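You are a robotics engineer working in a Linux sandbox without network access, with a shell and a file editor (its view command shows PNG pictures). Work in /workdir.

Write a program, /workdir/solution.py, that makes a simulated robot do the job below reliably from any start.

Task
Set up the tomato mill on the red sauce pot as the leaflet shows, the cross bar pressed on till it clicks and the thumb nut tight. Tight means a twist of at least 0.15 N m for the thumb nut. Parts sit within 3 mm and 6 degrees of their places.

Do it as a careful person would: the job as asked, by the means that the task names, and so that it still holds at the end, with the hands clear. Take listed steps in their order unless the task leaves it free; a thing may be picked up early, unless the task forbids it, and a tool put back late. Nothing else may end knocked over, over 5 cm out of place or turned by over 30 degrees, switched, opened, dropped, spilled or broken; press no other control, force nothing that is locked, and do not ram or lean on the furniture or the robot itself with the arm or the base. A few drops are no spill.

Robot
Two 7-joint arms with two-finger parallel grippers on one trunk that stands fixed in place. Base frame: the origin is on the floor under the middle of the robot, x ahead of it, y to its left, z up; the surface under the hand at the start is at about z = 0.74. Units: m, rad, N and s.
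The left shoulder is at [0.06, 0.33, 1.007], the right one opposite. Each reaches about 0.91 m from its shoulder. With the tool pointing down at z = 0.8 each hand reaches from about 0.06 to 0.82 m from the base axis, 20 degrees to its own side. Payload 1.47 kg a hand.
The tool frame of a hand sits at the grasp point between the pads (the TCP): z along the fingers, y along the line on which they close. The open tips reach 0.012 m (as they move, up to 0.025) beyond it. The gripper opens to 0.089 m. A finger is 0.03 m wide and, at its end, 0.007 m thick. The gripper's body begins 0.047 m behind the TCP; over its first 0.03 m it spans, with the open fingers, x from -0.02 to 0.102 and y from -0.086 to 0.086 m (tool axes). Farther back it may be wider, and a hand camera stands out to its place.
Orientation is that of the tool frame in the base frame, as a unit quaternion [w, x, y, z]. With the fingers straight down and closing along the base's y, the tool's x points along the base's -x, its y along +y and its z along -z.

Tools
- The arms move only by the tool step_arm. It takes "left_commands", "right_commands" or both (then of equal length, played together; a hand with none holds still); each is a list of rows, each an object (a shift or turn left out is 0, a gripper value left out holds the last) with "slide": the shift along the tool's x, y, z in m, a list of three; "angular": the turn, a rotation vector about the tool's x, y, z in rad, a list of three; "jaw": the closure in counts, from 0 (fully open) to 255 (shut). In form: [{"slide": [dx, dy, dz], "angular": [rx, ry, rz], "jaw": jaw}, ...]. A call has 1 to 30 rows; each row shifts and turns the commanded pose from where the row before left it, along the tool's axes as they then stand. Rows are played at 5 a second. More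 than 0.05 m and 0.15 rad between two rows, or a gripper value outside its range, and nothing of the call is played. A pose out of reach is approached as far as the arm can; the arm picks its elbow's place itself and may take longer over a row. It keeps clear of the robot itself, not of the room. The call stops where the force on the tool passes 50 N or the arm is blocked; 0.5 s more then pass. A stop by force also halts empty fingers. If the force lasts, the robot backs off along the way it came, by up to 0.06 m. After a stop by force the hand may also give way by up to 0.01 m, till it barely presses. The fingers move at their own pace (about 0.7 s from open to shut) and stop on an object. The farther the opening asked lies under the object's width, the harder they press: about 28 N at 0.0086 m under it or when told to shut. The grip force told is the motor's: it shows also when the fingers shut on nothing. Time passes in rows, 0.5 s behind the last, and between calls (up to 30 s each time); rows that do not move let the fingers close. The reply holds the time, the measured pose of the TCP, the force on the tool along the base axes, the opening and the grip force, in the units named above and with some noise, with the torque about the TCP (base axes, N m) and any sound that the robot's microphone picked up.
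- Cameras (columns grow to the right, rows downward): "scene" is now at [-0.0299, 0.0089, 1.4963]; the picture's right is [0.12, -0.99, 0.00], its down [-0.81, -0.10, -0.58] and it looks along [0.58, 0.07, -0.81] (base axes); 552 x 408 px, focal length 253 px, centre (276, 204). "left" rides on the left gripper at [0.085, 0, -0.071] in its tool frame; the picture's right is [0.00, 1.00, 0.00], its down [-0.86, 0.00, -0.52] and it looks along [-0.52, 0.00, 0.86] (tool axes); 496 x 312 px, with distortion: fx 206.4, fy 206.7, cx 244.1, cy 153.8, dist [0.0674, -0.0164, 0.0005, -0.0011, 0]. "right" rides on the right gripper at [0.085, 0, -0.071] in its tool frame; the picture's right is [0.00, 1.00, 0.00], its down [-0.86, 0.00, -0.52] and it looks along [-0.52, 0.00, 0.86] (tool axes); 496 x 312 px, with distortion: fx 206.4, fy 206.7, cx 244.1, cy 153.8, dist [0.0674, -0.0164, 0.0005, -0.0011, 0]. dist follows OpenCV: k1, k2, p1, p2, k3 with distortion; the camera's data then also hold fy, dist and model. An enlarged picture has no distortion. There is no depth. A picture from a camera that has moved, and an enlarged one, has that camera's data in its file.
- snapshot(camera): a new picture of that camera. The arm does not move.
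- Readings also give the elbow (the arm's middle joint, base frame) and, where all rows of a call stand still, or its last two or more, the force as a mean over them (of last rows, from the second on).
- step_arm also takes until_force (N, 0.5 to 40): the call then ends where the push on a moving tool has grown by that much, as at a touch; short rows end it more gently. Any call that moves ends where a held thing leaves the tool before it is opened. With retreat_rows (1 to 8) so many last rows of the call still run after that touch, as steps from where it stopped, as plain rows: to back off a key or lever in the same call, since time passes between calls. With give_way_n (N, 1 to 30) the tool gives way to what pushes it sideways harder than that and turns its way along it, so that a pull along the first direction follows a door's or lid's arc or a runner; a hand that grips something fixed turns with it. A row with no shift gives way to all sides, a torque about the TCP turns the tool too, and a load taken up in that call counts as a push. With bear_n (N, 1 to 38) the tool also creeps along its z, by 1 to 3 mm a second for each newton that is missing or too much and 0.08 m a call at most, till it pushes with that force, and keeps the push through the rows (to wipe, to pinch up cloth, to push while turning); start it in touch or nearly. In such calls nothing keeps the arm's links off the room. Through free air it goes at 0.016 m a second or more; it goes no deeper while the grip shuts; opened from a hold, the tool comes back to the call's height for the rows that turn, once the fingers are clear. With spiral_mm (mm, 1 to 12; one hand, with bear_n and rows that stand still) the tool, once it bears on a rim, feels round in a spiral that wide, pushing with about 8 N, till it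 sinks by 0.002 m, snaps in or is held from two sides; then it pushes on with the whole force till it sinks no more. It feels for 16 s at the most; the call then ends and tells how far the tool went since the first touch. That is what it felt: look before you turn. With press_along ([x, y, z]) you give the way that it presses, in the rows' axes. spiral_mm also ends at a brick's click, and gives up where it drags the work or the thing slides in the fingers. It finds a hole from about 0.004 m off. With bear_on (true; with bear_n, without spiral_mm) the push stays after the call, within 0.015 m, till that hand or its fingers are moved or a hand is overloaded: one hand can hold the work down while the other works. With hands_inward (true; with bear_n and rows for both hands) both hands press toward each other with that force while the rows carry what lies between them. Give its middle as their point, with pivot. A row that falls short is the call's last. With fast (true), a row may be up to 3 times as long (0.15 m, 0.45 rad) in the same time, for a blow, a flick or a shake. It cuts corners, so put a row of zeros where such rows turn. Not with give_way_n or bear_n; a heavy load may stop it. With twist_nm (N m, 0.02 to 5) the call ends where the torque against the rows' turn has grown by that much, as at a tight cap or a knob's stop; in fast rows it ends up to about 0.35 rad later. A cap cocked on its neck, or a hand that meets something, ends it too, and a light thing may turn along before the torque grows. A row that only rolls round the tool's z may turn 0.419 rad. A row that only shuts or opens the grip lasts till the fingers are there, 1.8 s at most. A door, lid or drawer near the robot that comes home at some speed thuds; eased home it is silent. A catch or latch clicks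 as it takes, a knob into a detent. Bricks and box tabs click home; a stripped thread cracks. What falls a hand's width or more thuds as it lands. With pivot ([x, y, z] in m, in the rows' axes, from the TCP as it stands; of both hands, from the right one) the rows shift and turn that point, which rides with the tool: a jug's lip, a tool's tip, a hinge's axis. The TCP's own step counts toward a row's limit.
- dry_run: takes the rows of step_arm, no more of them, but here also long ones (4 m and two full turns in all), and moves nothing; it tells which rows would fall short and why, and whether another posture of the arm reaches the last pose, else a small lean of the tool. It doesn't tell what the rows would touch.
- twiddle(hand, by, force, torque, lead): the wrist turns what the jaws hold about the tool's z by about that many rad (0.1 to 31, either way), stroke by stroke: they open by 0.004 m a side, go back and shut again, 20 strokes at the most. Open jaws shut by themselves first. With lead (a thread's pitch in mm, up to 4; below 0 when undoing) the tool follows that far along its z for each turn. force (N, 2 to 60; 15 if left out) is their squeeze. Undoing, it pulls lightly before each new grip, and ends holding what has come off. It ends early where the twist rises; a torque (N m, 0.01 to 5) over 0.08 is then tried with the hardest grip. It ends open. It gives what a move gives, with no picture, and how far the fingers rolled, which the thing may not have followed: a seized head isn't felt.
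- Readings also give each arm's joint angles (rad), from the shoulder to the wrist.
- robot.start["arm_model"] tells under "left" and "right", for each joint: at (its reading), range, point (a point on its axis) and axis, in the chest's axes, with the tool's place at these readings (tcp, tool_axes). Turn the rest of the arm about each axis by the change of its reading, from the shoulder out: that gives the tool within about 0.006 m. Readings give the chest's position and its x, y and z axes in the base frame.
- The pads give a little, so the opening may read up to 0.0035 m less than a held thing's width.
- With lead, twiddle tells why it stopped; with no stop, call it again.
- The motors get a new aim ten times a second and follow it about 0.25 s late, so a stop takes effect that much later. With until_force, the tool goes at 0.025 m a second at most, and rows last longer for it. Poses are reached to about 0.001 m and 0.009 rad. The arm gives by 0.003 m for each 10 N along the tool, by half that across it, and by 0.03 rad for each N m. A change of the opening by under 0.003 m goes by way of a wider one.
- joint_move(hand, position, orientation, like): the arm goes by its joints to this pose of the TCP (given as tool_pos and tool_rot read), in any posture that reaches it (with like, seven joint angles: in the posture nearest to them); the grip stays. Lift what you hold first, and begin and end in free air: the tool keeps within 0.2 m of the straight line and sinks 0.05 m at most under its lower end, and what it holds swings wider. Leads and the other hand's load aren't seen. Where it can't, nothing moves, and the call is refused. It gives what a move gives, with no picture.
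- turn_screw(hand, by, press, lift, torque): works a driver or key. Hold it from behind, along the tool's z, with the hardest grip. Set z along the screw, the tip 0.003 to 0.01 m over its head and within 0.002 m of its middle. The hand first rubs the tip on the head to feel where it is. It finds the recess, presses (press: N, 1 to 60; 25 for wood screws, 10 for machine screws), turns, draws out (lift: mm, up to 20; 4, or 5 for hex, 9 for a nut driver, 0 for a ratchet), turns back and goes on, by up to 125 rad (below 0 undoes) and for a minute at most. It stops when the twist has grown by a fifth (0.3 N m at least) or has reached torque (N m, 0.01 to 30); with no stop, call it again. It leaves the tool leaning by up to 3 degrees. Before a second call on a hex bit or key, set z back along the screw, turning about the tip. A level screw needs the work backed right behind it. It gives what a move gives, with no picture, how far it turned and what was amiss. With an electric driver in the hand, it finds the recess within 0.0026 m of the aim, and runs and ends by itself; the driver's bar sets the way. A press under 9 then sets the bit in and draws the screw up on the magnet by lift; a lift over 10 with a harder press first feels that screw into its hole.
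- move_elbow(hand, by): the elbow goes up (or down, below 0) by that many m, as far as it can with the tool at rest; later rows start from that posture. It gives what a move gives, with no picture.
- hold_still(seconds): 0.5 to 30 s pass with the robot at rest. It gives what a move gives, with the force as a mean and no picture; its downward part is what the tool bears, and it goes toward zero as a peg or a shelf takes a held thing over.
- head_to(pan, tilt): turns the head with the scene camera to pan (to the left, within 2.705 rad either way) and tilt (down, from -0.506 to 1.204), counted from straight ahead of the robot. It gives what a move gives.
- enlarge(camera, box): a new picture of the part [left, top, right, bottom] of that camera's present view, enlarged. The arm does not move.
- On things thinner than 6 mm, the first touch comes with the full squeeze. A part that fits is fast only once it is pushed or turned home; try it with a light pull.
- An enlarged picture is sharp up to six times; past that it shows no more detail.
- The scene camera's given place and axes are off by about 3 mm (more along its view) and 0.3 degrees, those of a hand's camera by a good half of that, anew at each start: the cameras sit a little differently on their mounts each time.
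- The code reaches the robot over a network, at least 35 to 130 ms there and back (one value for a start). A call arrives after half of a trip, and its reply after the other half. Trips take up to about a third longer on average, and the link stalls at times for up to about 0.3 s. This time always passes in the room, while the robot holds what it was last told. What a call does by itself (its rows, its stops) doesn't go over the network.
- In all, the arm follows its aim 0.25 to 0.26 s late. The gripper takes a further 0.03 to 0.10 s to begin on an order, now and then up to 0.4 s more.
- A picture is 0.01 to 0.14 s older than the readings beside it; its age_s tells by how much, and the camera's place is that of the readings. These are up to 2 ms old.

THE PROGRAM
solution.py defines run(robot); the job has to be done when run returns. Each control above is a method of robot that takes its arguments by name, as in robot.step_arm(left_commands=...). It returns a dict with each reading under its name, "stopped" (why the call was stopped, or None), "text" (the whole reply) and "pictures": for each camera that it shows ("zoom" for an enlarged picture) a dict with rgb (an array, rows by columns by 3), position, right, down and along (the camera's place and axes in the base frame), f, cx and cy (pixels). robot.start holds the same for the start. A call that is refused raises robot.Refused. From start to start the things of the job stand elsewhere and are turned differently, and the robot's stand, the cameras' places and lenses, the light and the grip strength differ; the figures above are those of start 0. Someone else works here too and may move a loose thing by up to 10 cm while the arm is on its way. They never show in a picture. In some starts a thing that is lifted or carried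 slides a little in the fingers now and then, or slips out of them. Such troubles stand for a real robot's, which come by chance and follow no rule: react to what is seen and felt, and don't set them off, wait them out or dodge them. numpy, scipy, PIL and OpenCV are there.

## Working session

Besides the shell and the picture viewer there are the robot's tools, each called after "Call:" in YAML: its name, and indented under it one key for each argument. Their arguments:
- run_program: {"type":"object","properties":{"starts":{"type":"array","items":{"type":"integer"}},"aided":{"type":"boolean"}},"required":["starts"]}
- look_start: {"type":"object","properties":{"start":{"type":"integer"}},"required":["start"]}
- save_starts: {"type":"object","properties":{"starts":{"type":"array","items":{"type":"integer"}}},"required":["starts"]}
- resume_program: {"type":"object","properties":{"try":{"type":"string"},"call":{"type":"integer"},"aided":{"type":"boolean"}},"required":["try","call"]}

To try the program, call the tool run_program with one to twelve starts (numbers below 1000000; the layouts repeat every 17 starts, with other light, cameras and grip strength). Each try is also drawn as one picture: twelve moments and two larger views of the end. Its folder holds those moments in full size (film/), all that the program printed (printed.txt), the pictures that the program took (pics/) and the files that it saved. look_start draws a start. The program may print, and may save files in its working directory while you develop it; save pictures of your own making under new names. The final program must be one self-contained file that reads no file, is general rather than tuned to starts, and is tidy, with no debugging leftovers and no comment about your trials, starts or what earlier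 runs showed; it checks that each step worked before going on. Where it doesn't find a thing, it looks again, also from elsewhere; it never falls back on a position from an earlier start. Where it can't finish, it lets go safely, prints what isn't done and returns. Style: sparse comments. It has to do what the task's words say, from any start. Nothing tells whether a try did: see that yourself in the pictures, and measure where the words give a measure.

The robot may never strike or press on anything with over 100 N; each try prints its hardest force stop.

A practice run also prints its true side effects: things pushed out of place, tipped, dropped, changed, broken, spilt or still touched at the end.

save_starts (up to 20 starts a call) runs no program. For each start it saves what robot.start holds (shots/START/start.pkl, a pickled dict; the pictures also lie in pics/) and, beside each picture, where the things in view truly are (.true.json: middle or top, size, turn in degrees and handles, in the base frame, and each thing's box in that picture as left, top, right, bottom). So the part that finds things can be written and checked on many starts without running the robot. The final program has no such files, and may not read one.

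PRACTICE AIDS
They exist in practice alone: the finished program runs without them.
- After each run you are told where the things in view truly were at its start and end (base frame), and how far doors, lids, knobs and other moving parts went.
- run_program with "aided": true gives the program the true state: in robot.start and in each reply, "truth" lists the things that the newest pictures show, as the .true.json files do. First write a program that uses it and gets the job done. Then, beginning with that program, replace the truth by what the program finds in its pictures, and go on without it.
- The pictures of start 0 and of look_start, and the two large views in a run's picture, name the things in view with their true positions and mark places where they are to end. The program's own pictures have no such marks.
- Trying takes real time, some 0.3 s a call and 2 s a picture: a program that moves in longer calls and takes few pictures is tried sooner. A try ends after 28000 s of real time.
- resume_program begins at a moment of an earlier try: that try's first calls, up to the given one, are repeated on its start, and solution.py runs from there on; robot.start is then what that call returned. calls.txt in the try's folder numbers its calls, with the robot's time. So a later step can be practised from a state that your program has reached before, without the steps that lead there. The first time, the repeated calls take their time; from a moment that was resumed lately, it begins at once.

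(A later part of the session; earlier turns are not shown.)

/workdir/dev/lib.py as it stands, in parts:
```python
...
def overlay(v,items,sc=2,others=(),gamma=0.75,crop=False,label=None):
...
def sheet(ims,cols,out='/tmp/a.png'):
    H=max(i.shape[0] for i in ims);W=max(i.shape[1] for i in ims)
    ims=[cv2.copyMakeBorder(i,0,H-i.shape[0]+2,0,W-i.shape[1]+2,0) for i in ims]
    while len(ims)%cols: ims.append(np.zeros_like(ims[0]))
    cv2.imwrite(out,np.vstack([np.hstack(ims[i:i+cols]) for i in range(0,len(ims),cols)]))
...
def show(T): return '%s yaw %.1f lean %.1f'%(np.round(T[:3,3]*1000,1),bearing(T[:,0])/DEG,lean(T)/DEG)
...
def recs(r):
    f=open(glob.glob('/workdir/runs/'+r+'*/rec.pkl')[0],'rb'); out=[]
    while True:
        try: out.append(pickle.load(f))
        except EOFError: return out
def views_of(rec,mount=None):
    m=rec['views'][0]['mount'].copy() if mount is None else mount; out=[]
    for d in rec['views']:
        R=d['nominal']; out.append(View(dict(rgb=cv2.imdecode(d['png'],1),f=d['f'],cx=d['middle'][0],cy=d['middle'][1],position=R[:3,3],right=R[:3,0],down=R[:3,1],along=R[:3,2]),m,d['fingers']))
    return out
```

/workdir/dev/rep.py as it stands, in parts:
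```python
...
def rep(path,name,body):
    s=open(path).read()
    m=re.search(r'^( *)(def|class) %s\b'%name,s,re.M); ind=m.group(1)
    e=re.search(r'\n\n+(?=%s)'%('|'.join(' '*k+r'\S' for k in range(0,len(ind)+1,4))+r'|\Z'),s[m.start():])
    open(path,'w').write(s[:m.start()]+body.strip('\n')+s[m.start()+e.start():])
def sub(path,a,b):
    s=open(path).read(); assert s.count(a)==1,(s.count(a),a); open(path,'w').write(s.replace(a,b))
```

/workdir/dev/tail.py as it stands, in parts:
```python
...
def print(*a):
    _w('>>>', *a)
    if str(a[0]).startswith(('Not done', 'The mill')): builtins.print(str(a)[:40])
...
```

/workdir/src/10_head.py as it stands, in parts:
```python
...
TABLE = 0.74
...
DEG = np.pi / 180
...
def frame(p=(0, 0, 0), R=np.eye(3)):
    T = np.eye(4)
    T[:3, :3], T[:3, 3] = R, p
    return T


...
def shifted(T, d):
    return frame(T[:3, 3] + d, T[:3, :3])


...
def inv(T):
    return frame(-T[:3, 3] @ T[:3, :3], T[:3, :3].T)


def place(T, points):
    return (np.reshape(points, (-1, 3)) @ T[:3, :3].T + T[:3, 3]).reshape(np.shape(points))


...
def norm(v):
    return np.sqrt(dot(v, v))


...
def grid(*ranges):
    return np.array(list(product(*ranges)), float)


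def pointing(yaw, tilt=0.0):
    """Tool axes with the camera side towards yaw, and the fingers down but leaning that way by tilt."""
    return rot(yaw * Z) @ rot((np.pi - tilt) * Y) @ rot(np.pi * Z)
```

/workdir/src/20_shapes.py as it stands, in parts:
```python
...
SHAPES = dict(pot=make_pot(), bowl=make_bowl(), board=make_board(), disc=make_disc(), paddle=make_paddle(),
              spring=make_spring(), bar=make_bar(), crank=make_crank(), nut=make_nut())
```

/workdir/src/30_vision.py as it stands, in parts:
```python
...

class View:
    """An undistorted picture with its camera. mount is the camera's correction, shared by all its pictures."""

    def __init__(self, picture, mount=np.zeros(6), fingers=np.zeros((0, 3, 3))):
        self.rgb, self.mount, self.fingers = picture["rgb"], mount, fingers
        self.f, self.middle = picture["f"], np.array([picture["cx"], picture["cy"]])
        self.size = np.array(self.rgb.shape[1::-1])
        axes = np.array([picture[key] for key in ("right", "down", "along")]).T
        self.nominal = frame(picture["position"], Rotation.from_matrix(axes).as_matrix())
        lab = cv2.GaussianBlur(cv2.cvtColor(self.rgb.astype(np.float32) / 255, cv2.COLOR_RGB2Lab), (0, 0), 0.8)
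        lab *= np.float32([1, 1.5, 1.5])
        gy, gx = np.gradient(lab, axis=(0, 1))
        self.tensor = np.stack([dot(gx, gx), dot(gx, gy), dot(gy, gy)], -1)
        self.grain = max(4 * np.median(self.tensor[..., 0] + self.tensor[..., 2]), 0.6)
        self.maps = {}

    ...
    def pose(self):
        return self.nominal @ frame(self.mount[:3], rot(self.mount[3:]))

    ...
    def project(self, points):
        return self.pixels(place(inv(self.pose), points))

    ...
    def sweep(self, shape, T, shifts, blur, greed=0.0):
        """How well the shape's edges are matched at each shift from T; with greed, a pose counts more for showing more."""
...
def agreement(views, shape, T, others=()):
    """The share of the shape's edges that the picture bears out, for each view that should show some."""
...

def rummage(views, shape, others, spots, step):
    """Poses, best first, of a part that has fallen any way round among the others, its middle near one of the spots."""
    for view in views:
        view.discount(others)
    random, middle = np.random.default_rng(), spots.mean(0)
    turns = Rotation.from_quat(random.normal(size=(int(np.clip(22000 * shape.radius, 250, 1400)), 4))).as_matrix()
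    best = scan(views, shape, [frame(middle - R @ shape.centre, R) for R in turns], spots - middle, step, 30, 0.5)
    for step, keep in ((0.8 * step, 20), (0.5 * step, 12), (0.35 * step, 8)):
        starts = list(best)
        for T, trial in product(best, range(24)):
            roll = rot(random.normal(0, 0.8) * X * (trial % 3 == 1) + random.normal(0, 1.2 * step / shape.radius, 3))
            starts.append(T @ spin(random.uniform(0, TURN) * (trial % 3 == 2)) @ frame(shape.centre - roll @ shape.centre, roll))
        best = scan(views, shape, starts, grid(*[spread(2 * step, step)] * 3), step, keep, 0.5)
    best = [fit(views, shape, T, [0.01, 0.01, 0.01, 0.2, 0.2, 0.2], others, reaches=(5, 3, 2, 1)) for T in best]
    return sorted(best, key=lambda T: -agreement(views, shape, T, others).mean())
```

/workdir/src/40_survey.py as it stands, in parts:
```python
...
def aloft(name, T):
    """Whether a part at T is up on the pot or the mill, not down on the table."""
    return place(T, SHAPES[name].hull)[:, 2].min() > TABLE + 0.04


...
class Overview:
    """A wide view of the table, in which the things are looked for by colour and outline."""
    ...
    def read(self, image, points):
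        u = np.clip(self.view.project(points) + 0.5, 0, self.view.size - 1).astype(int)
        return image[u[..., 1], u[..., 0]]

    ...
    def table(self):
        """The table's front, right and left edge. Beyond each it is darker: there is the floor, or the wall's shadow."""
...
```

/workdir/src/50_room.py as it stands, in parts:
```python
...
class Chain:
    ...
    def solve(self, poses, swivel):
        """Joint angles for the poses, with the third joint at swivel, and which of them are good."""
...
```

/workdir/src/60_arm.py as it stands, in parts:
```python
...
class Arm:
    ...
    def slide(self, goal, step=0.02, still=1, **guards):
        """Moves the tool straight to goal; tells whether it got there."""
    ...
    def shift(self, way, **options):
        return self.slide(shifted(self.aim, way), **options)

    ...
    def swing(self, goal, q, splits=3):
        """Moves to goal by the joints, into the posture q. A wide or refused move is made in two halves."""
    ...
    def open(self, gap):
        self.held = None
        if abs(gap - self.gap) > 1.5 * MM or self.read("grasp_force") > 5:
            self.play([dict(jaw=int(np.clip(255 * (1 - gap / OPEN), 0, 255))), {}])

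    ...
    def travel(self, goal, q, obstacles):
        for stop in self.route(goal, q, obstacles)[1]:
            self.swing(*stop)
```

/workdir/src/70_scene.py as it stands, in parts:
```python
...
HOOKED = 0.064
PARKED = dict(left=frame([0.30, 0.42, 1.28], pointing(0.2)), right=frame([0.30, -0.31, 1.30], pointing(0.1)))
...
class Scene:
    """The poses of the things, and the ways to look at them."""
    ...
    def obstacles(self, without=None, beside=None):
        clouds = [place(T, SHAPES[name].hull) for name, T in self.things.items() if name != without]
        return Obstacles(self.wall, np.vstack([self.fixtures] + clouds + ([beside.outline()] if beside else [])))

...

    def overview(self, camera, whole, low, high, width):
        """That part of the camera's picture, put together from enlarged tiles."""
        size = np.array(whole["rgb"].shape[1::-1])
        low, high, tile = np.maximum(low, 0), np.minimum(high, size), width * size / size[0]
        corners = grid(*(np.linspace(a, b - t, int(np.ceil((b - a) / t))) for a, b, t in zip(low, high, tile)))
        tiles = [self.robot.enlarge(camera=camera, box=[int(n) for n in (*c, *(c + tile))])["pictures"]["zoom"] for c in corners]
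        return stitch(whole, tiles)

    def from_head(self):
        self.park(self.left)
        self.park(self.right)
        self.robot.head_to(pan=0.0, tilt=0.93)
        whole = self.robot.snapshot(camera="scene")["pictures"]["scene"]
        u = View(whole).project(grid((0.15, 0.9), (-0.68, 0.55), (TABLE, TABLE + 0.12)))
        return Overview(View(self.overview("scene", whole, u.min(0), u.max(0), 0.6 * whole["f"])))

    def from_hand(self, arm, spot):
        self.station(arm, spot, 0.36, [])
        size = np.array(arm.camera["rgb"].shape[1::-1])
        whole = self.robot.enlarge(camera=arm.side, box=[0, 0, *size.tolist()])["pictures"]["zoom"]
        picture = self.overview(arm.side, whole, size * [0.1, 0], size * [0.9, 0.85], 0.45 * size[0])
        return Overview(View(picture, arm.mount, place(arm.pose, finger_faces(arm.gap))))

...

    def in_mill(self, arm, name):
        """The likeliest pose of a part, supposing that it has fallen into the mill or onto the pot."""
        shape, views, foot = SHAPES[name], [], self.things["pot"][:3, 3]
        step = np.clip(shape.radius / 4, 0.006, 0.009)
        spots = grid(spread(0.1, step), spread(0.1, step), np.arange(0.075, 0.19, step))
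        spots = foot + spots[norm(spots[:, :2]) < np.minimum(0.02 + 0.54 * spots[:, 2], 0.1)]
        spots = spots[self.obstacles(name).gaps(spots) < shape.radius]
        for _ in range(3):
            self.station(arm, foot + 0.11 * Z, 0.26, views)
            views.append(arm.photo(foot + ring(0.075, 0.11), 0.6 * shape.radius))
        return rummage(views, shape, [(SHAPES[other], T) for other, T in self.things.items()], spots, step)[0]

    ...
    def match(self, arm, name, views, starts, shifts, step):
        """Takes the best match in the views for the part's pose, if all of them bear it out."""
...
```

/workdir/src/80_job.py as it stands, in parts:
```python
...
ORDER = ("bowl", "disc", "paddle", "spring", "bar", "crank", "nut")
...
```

View /tmp/a.png

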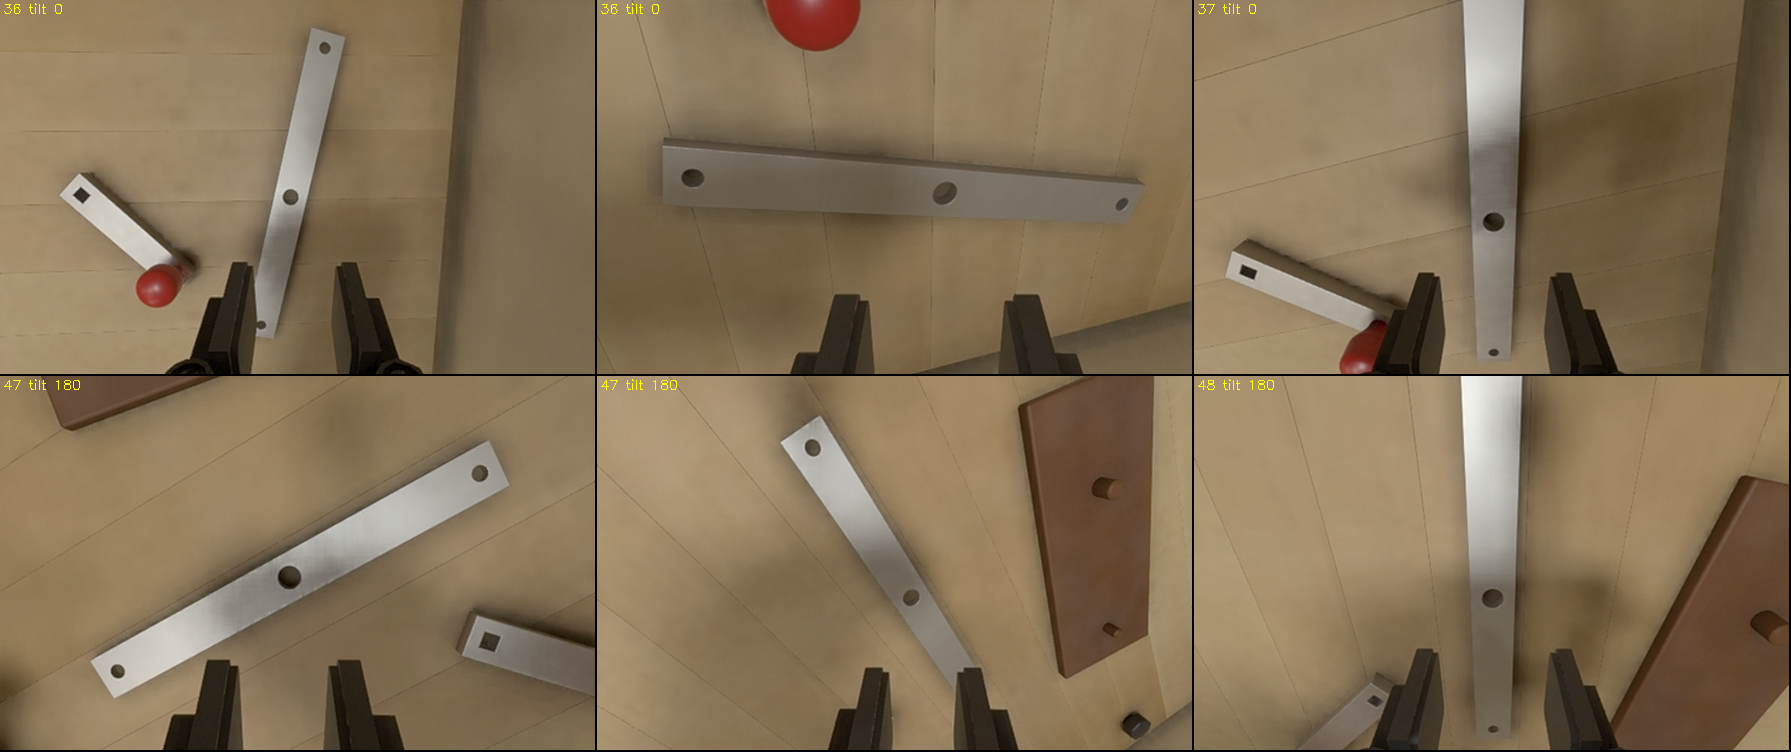

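```bash
cd /workdir; grep -l -E 'HAND.* bar ok.*tilt1[78]' runs/*/log.txt; for r in 54 55 56 57 60 63 68; do echo $r $(grep -E 'HAND.* bar ok' runs/032_start$r/log.txt | tail -1 | grep -o 'tilt.*') $(grep -B1 -m1 'heard: snap' runs/032_start$r/log.txt | cut -c1-100); done; awk '/-- insert call 310/{p=1} p' runs/032_start67/log.txt | sed -n '17,31p' | cut -c1-120; for r in 56 57 60 63 68; do grep -E 'DROP|setback|END' runs/032_start$r/log.txt | cut -c1-70 | tr '\n' ';'; echo; done
```

```text
runs/032_start67/log.txt
54 tilt1 cpu1 #352 step_arm r t638.6 p[595.5, 56.5, 914.7] F[-0.8, -0.2, 0.8] M[-0.12, -0.04, -0.03] gap 23.8 #353 step_arm r t639.4 p[594.8, 56.4, 913.6] F[-0.1, 0.1, 1.9] M[-0.16, -0.02, 0.03] gap 23.8 q3
55 tilt1 cpu1 #363 step_arm r t568.1 p[579.1, 33.7, 918.2] F[0.2, -1.3, -0.7] M[-0.12, 0.08, 0.0] gap 23.9 q3 #364 step_arm r t568.9 p[578.4, 33.2, 916.9] F[2.4, 1.5, 0.6] M[-0.14, 0.1, 0.05] gap 23.9 q3 0.
56 tilt1 cpu1 871 -- click call 535 #536 step_arm r t871.6 p[581.8, 68.8, 914.4] F[-2.9, 1.2, 2.5] M[0.09, -0.05, 0.0] gap 23.9 q3 -
57 tilt0 cpu1 445 -- click call 286 #287 step_arm r t445.7 p[553.6, -27.7, 913.8] F[-0.9, -0.5, 3.2] M[0.04, 0.01, 0.01] gap 24.0 q3
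60 tilt0 cpu1 #293 step_arm r t470.4 p[685.9, -107.9, 916.1] F[-1.0, -2.6, 1.6] M[-0.11, 0.05, 0.01] gap 24.0 #294 step_arm r t471.2 p[685.3, -108.5, 914.9] F[-1.7, -3.7, 2.9] M[-0.12, 0.09, 0.02] gap 24.0
63 tilt0 cpu1 #362 step_arm r t655.2 p[576.4, 79.1, 914.8] F[-0.1, -0.6, 1.5] M[-0.14, -0.05, 0.0] gap 24.2 q3 #363 step_arm r t656.0 p[576.3, 78.5, 913.6] F[-3.3, -1.8, 3.5] M[-0.18, -0.05, -0.01] gap 24.2
68 tilt0 cpu1 #331 step_arm r t596.6 p[592.3, 63.9, 915.1] F[-0.4, 0.4, 1.3] M[-0.09, 0.02, 0.01] gap 23.6 q3 #332 step_arm r t597.4 p[592.3, 63.7, 914.3] F[-0.2, -1.3, 3.1] M[-0.12, 0.1, -0.02] gap 23.6 q3
    #326 step_arm r t569.6 p[532.3, 80.7, 927.1] F[-2.2, -2.1, 5.8] M[-0.24, 0.04, -0.06] gap 23.8 q3 0.00 
    #327 step_arm r t570.4 p[531.9, 81.9, 930.4] F[0.0, -0.3, -0.1] M[-0.02, 0.02, 0.0] gap 23.8 q3 0.01 
    #328 step_arm r t571.1 p[532.2, 80.7, 929.3] F[0.1, -0.9, -0.8] M[-0.03, 0.01, 0.0] gap 23.8 q3 0.01 
    #329 step_arm r t571.9 p[531.2, 80.6, 928.2] F[-0.2, 0.5, -1.5] M[0.0, 0.0, -0.01] gap 23.8 q3 0.01 
    #330 step_arm r t572.6 p[531.2, 80.5, 927.6] F[-0.3, -0.9, -0.9] M[-0.04, -0.01, -0.01] gap 23.8 q3 0.01 
    #331 step_arm r t573.4 p[532.1, 79.6, 925.9] F[0.2, 1.0, -0.8] M[-0.02, 0.02, -0.03] gap 23.8 q3 0.01 
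    #332 step_arm r t574.1 p[532.0, 79.4, 923.3] F[-0.2, 0.2, -1.6] M[-0.03, 0.02, -0.07] gap 23.8 q3 0.01 
    #333 step_arm r t574.9 p[532.5, 80.1, 921.6] F[-0.5, 0.2, -0.9] M[-0.04, 0.01, -0.03] gap 23.8 q3 0.01 
    #334 step_arm r t575.6 p[532.5, 80.6, 918.5] F[-0.4, -1.7, -0.3] M[-0.07, -0.02, -0.02] gap 23.8 q3 0.01 
    #335 step_arm r t576.4 p[532.4, 80.6, 917.1] F[0.5, -0.1, -1.9] M[0.03, -0.01, -0.01] gap 23.8 q3 0.01 
    #336 step_arm r t577.1 p[532.4, 80.5, 915.7] F[-0.3, 0.1, -0.8] M[-0.05, 0.0, 0.02] gap 23.8 q3 0.01 
    #337 step_arm r t577.9 p[532.3, 80.1, 915.6] F[0.5, 0.0, 1.2] M[-0.22, 0.03, 0.02] gap 23.8 q3 0.01 
    #338 step_arm r t578.7 p[532.3, 80.2, 915.6] F[1.7, 0.8, 2.6] M[-0.17, 0.03, 0.07] gap 23.8 q3 0.01 
579 -- click call 338
    #339 step_arm r t579.6 p[532.3, 80.1, 915.6] F[0.0, 1.1, 4.9] M[-0.19, 0.07, -0.03] gap 23.8 q3 0.01 
202 >>> setback: the disc slipped out of the hand;307 >>> setback: the disc does not sit in its place;439 DROP paddle mill [-48.  -4.  20.];445 >>> setback: the paddle was let fall;903 DROP crank table [  0.   0. 119.];909 >>> setback: the crank was let fall;1372 END cpu 500 rss 288 ;
860 END cpu 183 rss 241 ;
899 END cpu 204 rss 240 ;
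284 DROP paddle mill [ -0. -57.  20.];289 >>> setback: the paddle was let fall;495 >>> setback: the hand did not get hold of the spring;689 DROP crank table [  0.   0. 113.];691 >>> setback: the crank slipped out of the hand;1142 END cpu 436 rss 288 ;
386 DROP bar mill [-31.  11.  20.];390 >>> setback: the bar was let fall;620 >>> setback: the crank has been moved;816 DROP nut table [  0.   0. 135.];823 >>> setback: the nut was let fall;1223 END cpu 499 rss 290 ;
```

```bash
cd /workdir; cat > dev/shares.py <<'E'
import glob,re,sys,numpy as np,collections
G=collections.defaultdict(list)
for f in sorted(glob.glob('runs/0%s*/log.txt'%sys.argv[1])):
    for l in open(f):
        m=re.match(r'\d+ MATCH#(\d+) (\w+) (ok|FAIL) \[(.*?)\] \((\S+),(\S+),(\S+)\) y\S+ l(\S+) ERR\((\S+),(\S+),(\S+)\) dy(\S+) tilt(\d+)',l)
        if not m: continue
        s=np.array(m.group(4).split(),float); e=np.array(m.group(9,10,11),float); good=np.linalg.norm(e)<8 and (m.group(2) in('spring','bar') or abs(float(m.group(8))-int(m.group(13)))<15)
        G[m.group(2),good].append((round(s.mean(),2),round(s.min(),2),f.split('/')[1][1:3]+'_'+f.split('/')[1][9:]+'#'+m.group(1)))
for n in ('pot','bowl','disc','paddle','spring','bar','crank','nut'):
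    g=G[n,True]; b=G[n,False]
    print(n,len(g),'true lowmean',[(float(a),float(b_),c) for a,b_,c in sorted(g)[:4]],'lowmin',[float(x[1]) for x in sorted(g,key=lambda x:x[1])[:5]])
    print('    false',len(b),[(float(a),float(b_),c) for a,b_,c in sorted(b)[::-1][:6]])
E
python3 dev/shares.py '[23]'
```

```text
pot 137 true lowmean [(0.13, 0.04, '25_50#43'), (0.24, 0.0, '25_51#15'), (0.28, 0.23, '26_50#82'), (0.28, 0.24, '26_50#76')] lowmin [0.0, 0.04, 0.21, 0.23, 0.24]
    false 39 [(0.2, 0.06, '25_50#24'), (0.2, 0.05, '25_50#12'), (0.19, 0.04, '25_50#19'), (0.18, 0.02, '25_50#22'), (0.17, 0.03, '25_50#14'), (0.16, 0.13, '25_50#20')]
bowl 301 true lowmean [(0.49, 0.48, '27_42#111'), (0.5, 0.48, '27_42#108'), (0.5, 0.48, '27_42#114'), (0.5, 0.49, '27_35#109')] lowmin [0.4, 0.44, 0.44, 0.45, 0.46]
    false 13 [(0.16, 0.14, '25_51#35'), (0.15, 0.14, '25_50#29'), (0.12, 0.06, '25_50#31'), (0.09, 0.05, '32_49#2'), (0.07, 0.04, '32_49#6'), (0.06, 0.06, '30_43#5')]
disc 73 true lowmean [(0.38, 0.37, '32_56#43'), (0.44, 0.4, '32_52#24'), (0.48, 0.46, '26_51#10'), (0.49, 0.4, '32_56#31')] lowmin [0.29, 0.36, 0.37, 0.4, 0.4]
    false 16 [(0.54, 0.24, '32_49#28'), (0.42, 0.28, '32_59#20'), (0.4, 0.27, '32_59#22'), (0.39, 0.02, '32_49#34'), (0.38, 0.38, '32_49#35'), (0.38, 0.24, '32_59#23')]
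paddle 133 true lowmean [(0.54, 0.49, '26_50#37'), (0.56, 0.54, '31_37#50'), (0.57, 0.49, '26_50#58'), (0.58, 0.52, '30_46#26')] lowmin [0.34, 0.49, 0.49, 0.52, 0.53]
    false 62 [(0.65, 0.58, '32_63#32'), (0.64, 0.62, '31_44#18'), (0.61, 0.6, '32_63#21'), (0.51, 0.45, '30_46#20'), (0.49, 0.35, '32_56#47'), (0.32, 0.29, '32_52#64')]
spring 63 true lowmean [(0.44, 0.39, '32_56#54'), (0.47, 0.4, '30_43#32'), (0.47, 0.47, '30_46#27'), (0.48, 0.42, '31_45#25')] lowmin [0.39, 0.4, 0.42, 0.42, 0.43]
    false 4 [(0.4, 0.16, '27_35#31'), (0.26, 0.05, '30_41#35'), (0.26, 0.02, '30_41#32'), (0.15, 0.11, '32_63#41')]
bar 112 true lowmean [(0.2, 0.15, '31_48#35'), (0.62, 0.62, '31_48#46'), (0.63, 0.46, '31_48#68'), (0.63, 0.55, '30_46#63')] lowmin [0.15, 0.44, 0.46, 0.48, 0.54]
    false 11 [(0.4, 0.31, '31_37#67'), (0.4, 0.28, '31_37#65'), (0.4, 0.26, '31_37#66'), (0.36, 0.28, '31_37#55'), (0.32, 0.27, '31_37#56'), (0.24, 0.16, '30_43#43')]
crank 81 true lowmean [(0.55, 0.54, '30_43#53'), (0.56, 0.43, '30_46#59'), (0.56, 0.43, '31_45#61'), (0.57, 0.37, '26_51#50')] lowmin [0.37, 0.43, 0.43, 0.45, 0.45]
    false 9 [(0.34, 0.15, '32_55#71'), (0.33, 0.04, '32_68#59'), (0.3, 0.26, '32_55#75'), (0.12, 0.1, '32_63#63'), (0.1, 0.09, '30_38#49'), (0.1, 0.08, '32_55#67')]
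nut 111 true lowmean [(0.38, 0.0, '26_51#72'), (0.39, 0.0, '26_50#84'), (0.4, 0.0, '26_50#81'), (0.4, 0.0, '26_50#87')] lowmin [0.0, 0.0, 0.0, 0.0, 0.0]
    false 11 [(0.58, 0.42, '32_55#96'), (0.39, 0.25, '32_54#72'), (0.38, 0.22, '32_54#71'), (0.38, 0.2, '32_54#73'), (0.34, 0.25, '32_55#95'), (0.33, 0.23, '32_54#70')]
```

```bash
cd /workdir; cp -r src /tmp/src_bak2; cat dev/rep.py; grep -n "RUMMAGE" runs/032_start5[2369]/log.txt runs/032_start63/log.txt runs/032_start49/log.txt | cut -c6-170 | head -32
```

```text
import re
def rep(path,name,body):
    s=open(path).read()
    m=re.search(r'^( *)(def|class) %s\b'%name,s,re.M); ind=m.group(1)
    e=re.search(r'\n\n+(?=%s)'%('|'.join(' '*k+r'\S' for k in range(0,len(ind)+1,4))+r'|\Z'),s[m.start():])
    open(path,'w').write(s[:m.start()]+body.strip('\n')+s[m.start()+e.start():])
def sub(path,a,b):
    s=open(path).read(); assert s.count(a)==1,(s.count(a),a); open(path,'w').write(s.replace(a,b))
032_start52/log.txt:164:323 RUMMAGE#27 paddle 3765 [0.21 0.42 0.24] (617.7,63.2,832.0) y-57.8 l135.8 ERR(11.7,-16.8,-56.4) dy-21.8 tilt34 cpu109
032_start52/log.txt:209:508 RUMMAGE#39 paddle 3765 [0.22 0.27 0.28] (609.3,72.4,828.0) y-62.6 l140.6 ERR(18.8,-12.7,-67.0) dy-26.6 tilt34 cpu112
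032_start52/log.txt:256:689 RUMMAGE#51 paddle 3765 [0.27 0.32 0.27] (614.1,70.6,841.1) y-95.4 l143.5 ERR(12.6,-6.4,-57.5) dy-61.4 tilt33 cpu103
032_start52/log.txt:306:880 RUMMAGE#63 paddle 3765 [0.28 0.31 0.3 ] (606.9,72.0,830.8) y-88.4 l136.5 ERR(14.9,-18.7,-58.6) dy-54.4 tilt33 cpu105
032_start53/log.txt:191:367 RUMMAGE#31 paddle 3762 [0.29 0.34 0.2 ] (626.9,76.9,809.8) y-110.9 l107.9 ERR(5.9,42.5,-47.8) dy-83.9 tilt35 cpu107
032_start53/log.txt:239:558 RUMMAGE#44 paddle 3762 [0.28 0.32 0.27] (625.0,78.8,811.0) y-106.7 l111.2 ERR(3.9,39.9,-45.7) dy-79.7 tilt35 cpu106
032_start53/log.txt:292:752 RUMMAGE#58 paddle 3762 [0.33 0.38 0.22] (627.0,76.7,810.0) y-108.6 l107.8 ERR(5.8,41.8,-46.8) dy-81.6 tilt35 cpu101
032_start53/log.txt:341:930 RUMMAGE#71 paddle 3762 [0.28 0.28 0.28] (627.1,77.0,809.8) y-114.7 l107.6 ERR(8.5,48.5,-47.1) dy-87.7 tilt35 cpu97
032_start56/log.txt:172:333 RUMMAGE#30 disc 729 [0.19 0.17] (570.7,67.5,784.4) y119.2 l57.3 ERR(-17.5,-8.4,-72.4) dy0.0 tilt0 cpu35
032_start56/log.txt:245:488 RUMMAGE#45 paddle 3766 [0.74 0.62 0.61] (563.3,62.3,824.9) y-67.7 l9.7 ERR(0.5,0.3,9.9) dy0.3 tilt10 cpu104
032_start56/log.txt:249:527 RUMMAGE#46 paddle 729 [0.74 0.41 0.35] (562.7,62.1,825.4) y-67.6 l9.7 ERR(-0.0,0.2,10.4) dy0.4 tilt10 cpu78
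032_start59/log.txt:129:231 RUMMAGE#19 disc 3413 [0.68 0.65 0.78] (555.1,79.9,824.6) y-103.8 l68.7 ERR(0.5,-0.3,13.6) dy0.0 tilt69 cpu77
032_start63/log.txt:174:354 RUMMAGE#30 paddle 3763 [0.7  0.66 0.63] (589.7,24.1,839.8) y-59.9 l44.6 ERR(0.3,-1.0,11.5) dy0.1 tilt45 cpu105
032_start63/log.txt:179:396 RUMMAGE#31 paddle 729 [0.76 0.6  0.59] (589.4,24.1,840.6) y-59.8 l44.5 ERR(0.0,-1.1,12.4) dy0.2 tilt45 cpu72
032_start49/log.txt:118:289 RUMMAGE#23 disc 3417 [0.15 0.11 0.25] (641.0,-1.2,784.7) y-176.2 l27.9 ERR(241.2,296.2,17.6) dy0.0 tilt0 cpu78
032_start49/log.txt:138:349 RUMMAGE#26 disc 3417 [0.08 0.31 0.27] (631.4,3.4,814.2) y-26.8 l0.4 ERR(234.5,296.4,73.8) dy0.0 tilt0 cpu76
032_start49/log.txt:141:383 RUMMAGE#27 disc 729 [0.25 0.84] (636.5,1.9,798.5) y26.3 l150.0 ERR(235.4,298.6,26.9) dy0.0 tilt0 cpu35
032_start49/log.txt:173:451 RUMMAGE#32 disc 3417 [0.17 0.23 0.19] (625.5,1.0,805.9) y103.3 l21.8 ERR(232.0,296.1,44.4) dy0.0 tilt0 cpu81
032_start49/log.txt:177:490 RUMMAGE#33 disc 729 [0.48 0.55] (633.0,3.5,797.6) y142.1 l177.3 ERR(236.3,296.9,35.4) dy0.0 tilt0 cpu54
```

```bash
cd /workdir; export OMP_NUM_THREADS=1 OPENBLAS_NUM_THREADS=1; rm -f /tmp/a.png; python3 - <<'E'
exec(open('/workdir/dev/lib.py').read())
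ims=[]
for run,i in (('032_start52',27),('032_start53',31),('032_start59',19)):
    r=recs(run)[i]
    for v in views_of(r): ims.append(overlay(v,[(SHAPES[r['name']],r['T'])],1.1,(),0.65,label=run[-2:]))
sheet(ims,3)
E
```

```text
(no output)
```

View /tmp/a.png

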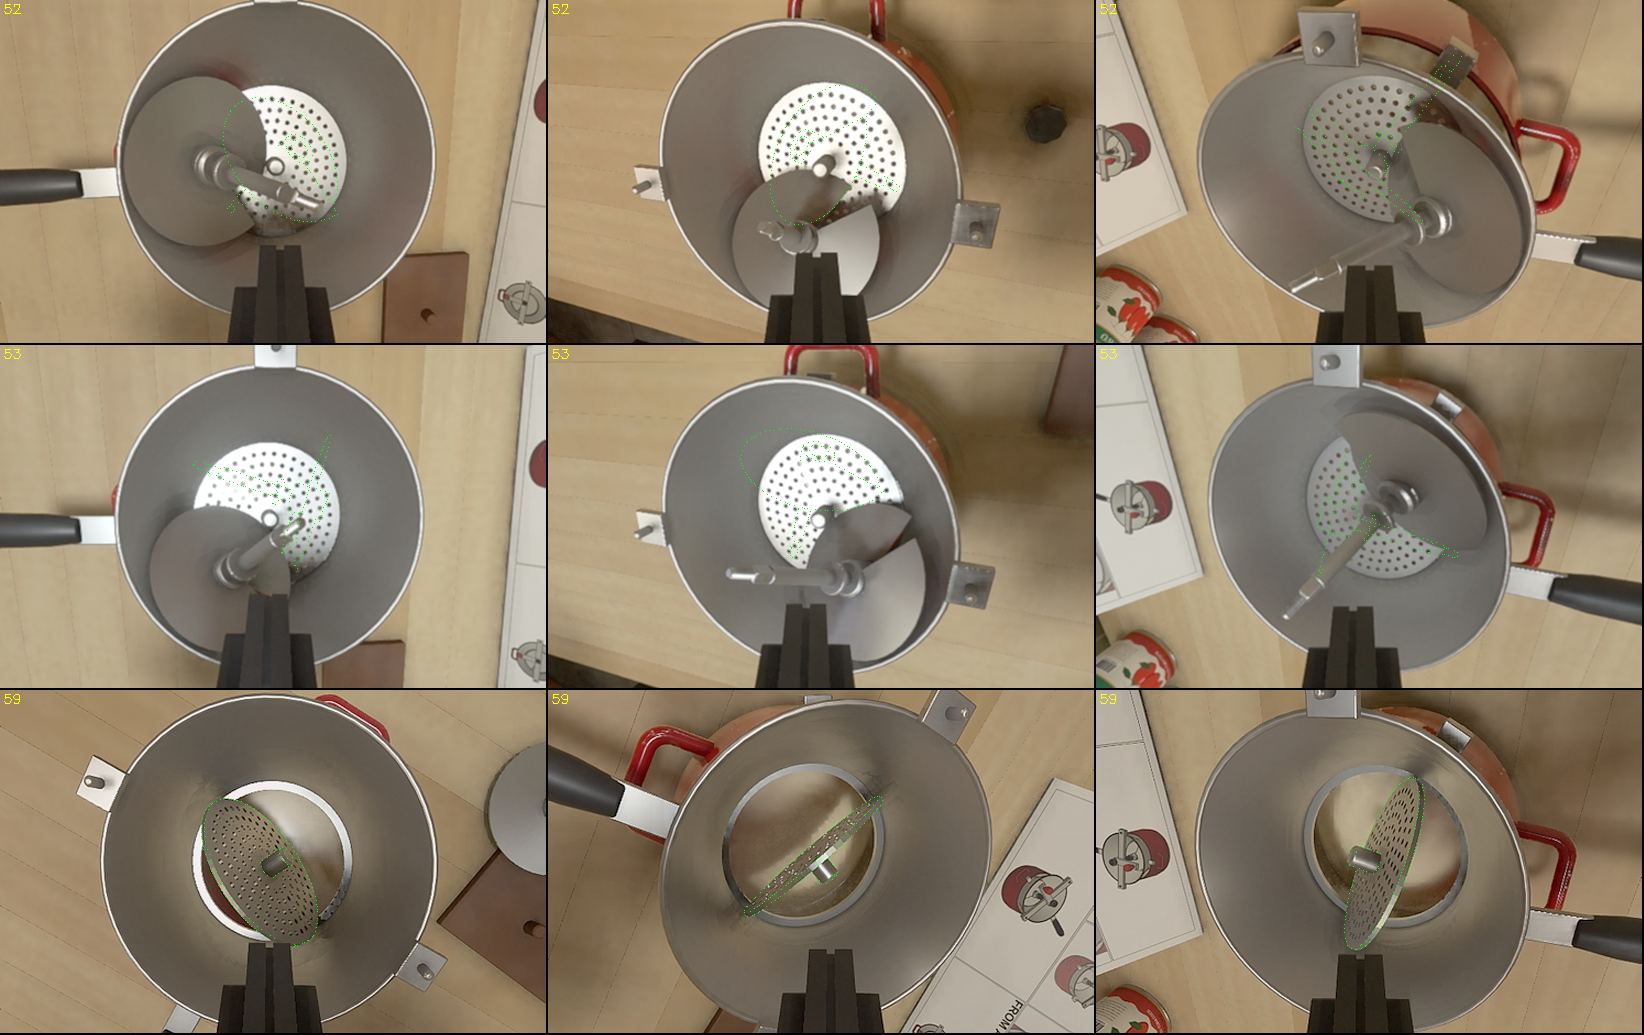

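```bash
cd /workdir; cat > /tmp/e1.py <<'E'
exec(open('/workdir/dev/rep.py').read())
V,S,C,J='src/30_vision.py','src/40_survey.py','src/70_scene.py','src/80_job.py'
rep(V,'scan','''
def scan(views, shape, starts, shifts, step, keep=4, greed=0.0, floor=None):
    """The best few of the starting poses, each moved by the shift that suits the views best and keeps it over the floor."""
    distances = [norm(place(starts[0], shape.centre) - view.pose[:3, 3]) for view in views]
    blurs = [int(np.clip(0.6 * step * view.f / d + 0.5, 2, 7)) for view, d in zip(views, distances)]
    trials = []
    for T in starts:
        free = shifts
        if floor:
            points = place(T, shape.hull[::len(shape.hull) // 40]) + shifts[:, None]
            free = shifts[(points[..., 2] > floor(points) - step).all(1)]
        if len(free):
            scores = sum(view.sweep(shape, T, free, blur, greed) for view, blur in zip(views, blurs))
            trials.append((scores.max(), shifted(T, free[scores.argmax()])))
    return [T for _, T in sorted(trials, key=lambda trial: -trial[0])[:keep]] or starts[:1]
''')
sub(V,'def rummage(views, shape, others, spots, step):','def rummage(views, shape, others, spots, step, floor):')
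sub(V,'spots - middle, step, 30, 0.5)','spots - middle, step, 30, 0.5, floor)')
sub(V,'step, keep, 0.5)','step, keep, 0.5, floor)')
sub(S,'.min() > TABLE + 0.04','.min() > TABLE + 0.024')
sub(C,'''    def in_mill(self, arm, name):''','''    def floor(self, points):
        """How low a fallen part can lie at each of the points."""
        if not self.fitted:
            return TABLE
        bowl = self.things["bowl"][:3, 3]
        bottom = 0.007 if "disc" in self.fitted else -HOOKED
        heights = [bottom, 0.007, 0.013, 0.074, -HOOKED]
        return bowl[2] + np.interp(norm((points - bowl)[..., :2]), [0.056, 0.057, 0.063, 0.095, 0.096], heights)

    def in_mill(self, arm, name):''')
sub(C,'self.things.items()], spots, step)[0]','self.things.items()], spots, step, self.floor)[0]')
E
python3 /tmp/e1.py; cat > dev/t_rum.py <<'E'
exec(open('/workdir/dev/lib.py').read())
class F: pass
for a in sys.argv[1:]:
    run,i=a.split(':'); r=recs(run)[int(i)]; n=r['name']; s=F(); s.things=r['things']; s.fitted=list(ORDER[:ORDER.index(n)])
    views=views_of(r); others=[(SHAPES[k],T) for k,T in r['things'].items() if k!=n]; t=time.process_time()
    out=rummage(views,SHAPES[n],others,r['spots'],r['step'],lambda p:Scene.floor(s,p)); tr=r['truth'].get(n)
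    print(a,n,np.round(agreement(views,SHAPES[n],out[0],others),2),show(out[0]),'true',tr['centre'],tr['tilt'],'cpu%.0f'%(time.process_time()-t),[round(float(agreement(views,SHAPES[n],T,others).mean()),2) for T in out[1:5]],flush=True)
E
export OMP_NUM_THREADS=1 OPENBLAS_NUM_THREADS=1; (python3 dev/t_rum.py 032_start52:27 032_start52:39 032_start59:19 032_start49:26 032_start55:99 & python3 dev/t_rum.py 032_start53:31 032_start53:44 032_start67:43 032_start63:30 032_start49:32; wait)
```

```text
032_start53:31 paddle [0.63 0.57 0.48] [543.7  26.7 837.8] yaw -26.3 lean 35.9 true [0.567, 0.053, 0.887] 35 cpu56 [0.56, 0.56, 0.56, 0.56]
032_start52:27 paddle [0.63 0.62 0.53] [545.4  56.5 839.7] yaw -35.4 lean 33.9 true [0.578, 0.049, 0.89] 34 cpu57 [0.59, 0.59, 0.59, 0.59]
032_start52:39 paddle [0.19 0.22 0.16] [635.1  39.5 852.3] yaw 70.3 lean 96.3 true [0.578, 0.049, 0.89] 34 cpu53 [0.18, 0.18, 0.17, 0.16]
032_start53:44 paddle [0.62 0.58 0.47] [543.9  26.5 837.7] yaw -26.1 lean 35.8 true [0.567, 0.053, 0.887] 35 cpu59 [0.56, 0.56, 0.55, 0.55]
032_start67:43 bar [0.79 0.91 0.8 ] [503.6  39.7 874.2] yaw 81.3 lean 97.0 true [0.499, 0.04, 0.874] 97 cpu34 [0.83, 0.83, 0.83, 0.81]
032_start59:19 disc [0.66 0.65 0.79] [555.1  79.9 824.6] yaw 59.4 lean 68.7 true [0.564, 0.076, 0.829] 69 cpu37 [0.7, 0.7, 0.7, 0.7]
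032_start49:26 disc [0.08 0.3  0.27] [631.5   3.4 814.2] yaw -53.3 lean 0.6 true [0.397, -0.293, 0.751] 0 cpu37 [0.22, 0.22, 0.21, 0.21]
032_start63:30 paddle [0.7  0.66 0.63] [589.7  24.1 839.8] yaw -59.9 lean 44.6 true [0.571, 0.063, 0.884] 45 cpu53 [0.66, 0.66, 0.66, 0.66]
032_start55:99 nut [0.55 0.63 0.52] [557.4  17.1 840.9] yaw 7.8 lean 170.2 true [0.559, 0.016, 0.832] 171 cpu23 [0.55, 0.55, 0.55, 0.55]
032_start49:32 disc [0.59 0.09 0.17] [764.3  -0.4 871.6] yaw -55.2 lean 112.4 true [0.397, -0.293, 0.751] 0 cpu42 [0.28, 0.26, 0.25, 0.25]
```

```bash
cd /workdir; cat > /tmp/e2.py <<'E'
exec(open('/workdir/dev/rep.py').read())
V,S,C,J,A='src/30_vision.py','src/40_survey.py','src/70_scene.py','src/80_job.py','src/60_arm.py'
sub(V,'''    turns = Rotation.from_quat(random.normal(size=(int(np.clip(22000 * shape.radius, 250, 1400)), 4))).as_matrix()
''','''    turns = random.normal(size=(int(np.clip(30000 * shape.radius, 350, 2000)), 4))
    turns[::3, :2] *= 0.3
    turns = Rotation.from_quat(turns).as_matrix()
''')
rep(S,'stitch','''
def stitch(pictures, axes, region):
    """Joins pictures taken from one spot, at the exposure of the first, into a view with these axes of the region."""
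    f, eye = pictures[-1]["f"], pictures[0]["position"]
    local = (region - eye) @ axes
    u = f * local[:, :2] / local[:, 2:]
    middle, size = -u.min(0), np.ptp(u, axis=0).astype(int)
    total, weights = np.zeros((*size[::-1], 3), np.float32), np.zeros(size[::-1], np.float32)

    def lens(f, cx, cy):
        return np.array([[f, 0, cx], [0, f, cy], [0, 0, 1]])

    for picture in pictures:
        H = lens(f, *middle) @ axes.T @ camera_axes(picture) @ np.linalg.inv(lens(picture["f"], picture["cx"], picture["cy"]))
        inside = cv2.distanceTransform(np.pad(np.ones(np.subtract(picture["rgb"].shape[:2], 4), np.uint8), 2), cv2.DIST_L1, 3)
        image, weight = (cv2.warpPerspective(np.float32(layer), H, size) for layer in (picture["rgb"], inside))
        shared = (weight > 3) & (weights > 0)
        if shared.sum() > 500:
            image *= np.median(total[shared] / weights[shared, None] / (image[shared] + 0.5), axis=0)
        weight *= (picture["f"] / f) ** 8
        total, weights = total + image * weight[..., None], weights + weight
    rgb = np.uint8(np.clip(total / (weights[..., None] + 1e-9), 0, 255))
    return dict(zip(("right", "down", "along"), axes.T), rgb=rgb, position=eye, f=f, cx=middle[0], cy=middle[1])
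''')
sub(V,'''class View:''','''def camera_axes(picture):
    return Rotation.from_matrix(np.transpose([picture[key] for key in ("right", "down", "along")])).as_matrix()


class View:''')
sub(V,'''        axes = np.array([picture[key] for key in ("right", "down", "along")]).T
        self.nominal = frame(picture["position"], Rotation.from_matrix(axes).as_matrix())
''','''        self.nominal = frame(picture["position"], camera_axes(picture))
''')
rep(C,'overview','''
    def tiles(self, camera, low, high, tile):
        """Enlarged pictures that cover that part of the camera's view."""
        corners = grid(*(np.linspace(a, b - t, int(np.ceil((b - a) / t - 1e-6))) for a, b, t in zip(low, high, tile)))
        return [self.robot.enlarge(camera=camera, box=[int(n) for n in (*c, *(c + tile))])["pictures"]["zoom"] for c in corners]
''')
rep(C,'from_head','''
    def from_head(self):
        """The table as the head sees it; as the right hand does, if that picture is washed out."""
        self.park(self.left)
        self.park(self.right)
        self.robot.head_to(pan=0.0, tilt=0.93)
        whole = self.robot.snapshot(camera="scene")["pictures"]["scene"]
        if not 15 < np.median(whole["rgb"]) < 190:
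            return self.from_above()
        view, region = View(whole), grid((0.15, 0.9), (-0.68, 0.55), (TABLE, TABLE + 0.12))
        u = view.project(region).clip(0, view.size)
        tiles = self.tiles("scene", u.min(0), u.max(0), 0.6 * view.f * view.size / view.size[0])
        return Overview(View(stitch([whole] + tiles, camera_axes(whole), region)))
''')
rep(C,'from_hand','''
    def from_above(self):
        """The table as the right hand's camera sees it, swivelled about its lens high over the middle."""
        arm, pictures = self.right, []
        self.park(self.left)
        size = np.array(arm.camera["rgb"].shape[1::-1])
        for tilt in (0, 19, 38):
            R = pointing(0, tilt * DEG)
            P = frame([0.52, -0.1, 1.3] - R @ arm.eye[:3, 3], R)
            if tilt:
                arm.slide(P, still=3)
            else:
                self.go(arm, P)
            pictures += self.tiles("right", size * [0, 0.16], size * [1, 0.55], 0.39 * size)
        region = grid((0.15, 1.05), (-0.72, 0.6), [TABLE])
        return Overview(View(stitch(pictures, np.c_[-Y, -X, -Z], region)))
''')
rep(C,'park','''
    def go(self, arm, goal):
        """Takes the hand to a pose high over the table."""
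        q = arm.chain.solve(goal[None], 0)[0][0]
        if self.wall is not None:
            return arm.travel(goal, q, self.obstacles())
        if arm.aim[1, 3] < -0.32:
            arm.shift([0, -0.29 - arm.aim[1, 3], 0.05], step=0.04)
        arm.swing(goal, q)

    def park(self, arm):
        if norm((arm.pose - PARKED[arm.side])[:3, 3]) > 0.01:
            self.go(arm, PARKED[arm.side])
''')
E
python3 /tmp/e2.py; python3 - <<'E'
import json,glob
for f in sorted(glob.glob('/workdir/runs/032_start49/pics/*zoom.json'))[8:16]: print(f[-14:],open(f).read()[-150:])
E
```

```text
/018_zoom.json ": [-0.001, -1.0, 0.0], "down": [-0.8017, 0.0008, -0.5977], "along": [0.5977, -0.0006, -0.8017], "f": 915.5, "cx": 819.6, "cy": 314.8, "age_s": 0.096}
/019_zoom.json ght": [-0.001, -1.0, 0.0], "down": [-0.8017, 0.0008, -0.5977], "along": [0.5977, -0.0006, -0.8017], "f": 915.5, "cx": 819.6, "cy": 9.5, "age_s": 0.08}
/020_zoom.json ": [-0.001, -1.0, 0.0], "down": [-0.8017, 0.0008, -0.5977], "along": [0.5977, -0.0006, -0.8017], "f": 920.8, "cx": 395.9, "cy": 315.5, "age_s": 0.083}
/021_zoom.json ht": [-0.001, -1.0, 0.0], "down": [-0.8017, 0.0008, -0.5977], "along": [0.5977, -0.0006, -0.8017], "f": 920.8, "cx": 395.9, "cy": 8.4, "age_s": 0.066}
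/022_zoom.json ": [-0.001, -1.0, 0.0], "down": [-0.8017, 0.0008, -0.5977], "along": [0.5977, -0.0006, -0.8017], "f": 915.5, "cx": -29.3, "cy": 314.8, "age_s": 0.093}
/023_zoom.json ht": [-0.001, -1.0, 0.0], "down": [-0.8017, 0.0008, -0.5977], "along": [0.5977, -0.0006, -0.8017], "f": 915.5, "cx": -29.3, "cy": 9.5, "age_s": 0.076}
/024_zoom.json : [-0.001, -1.0, 0.0], "down": [-0.8017, 0.0008, -0.5977], "along": [0.5977, -0.0006, -0.8017], "f": 920.8, "cx": -458.0, "cy": 315.5, "age_s": 0.069}
/025_zoom.json t": [-0.001, -1.0, 0.0], "down": [-0.8017, 0.0008, -0.5977], "along": [0.5977, -0.0006, -0.8017], "f": 920.8, "cx": -458.0, "cy": 8.4, "age_s": 0.086}
```

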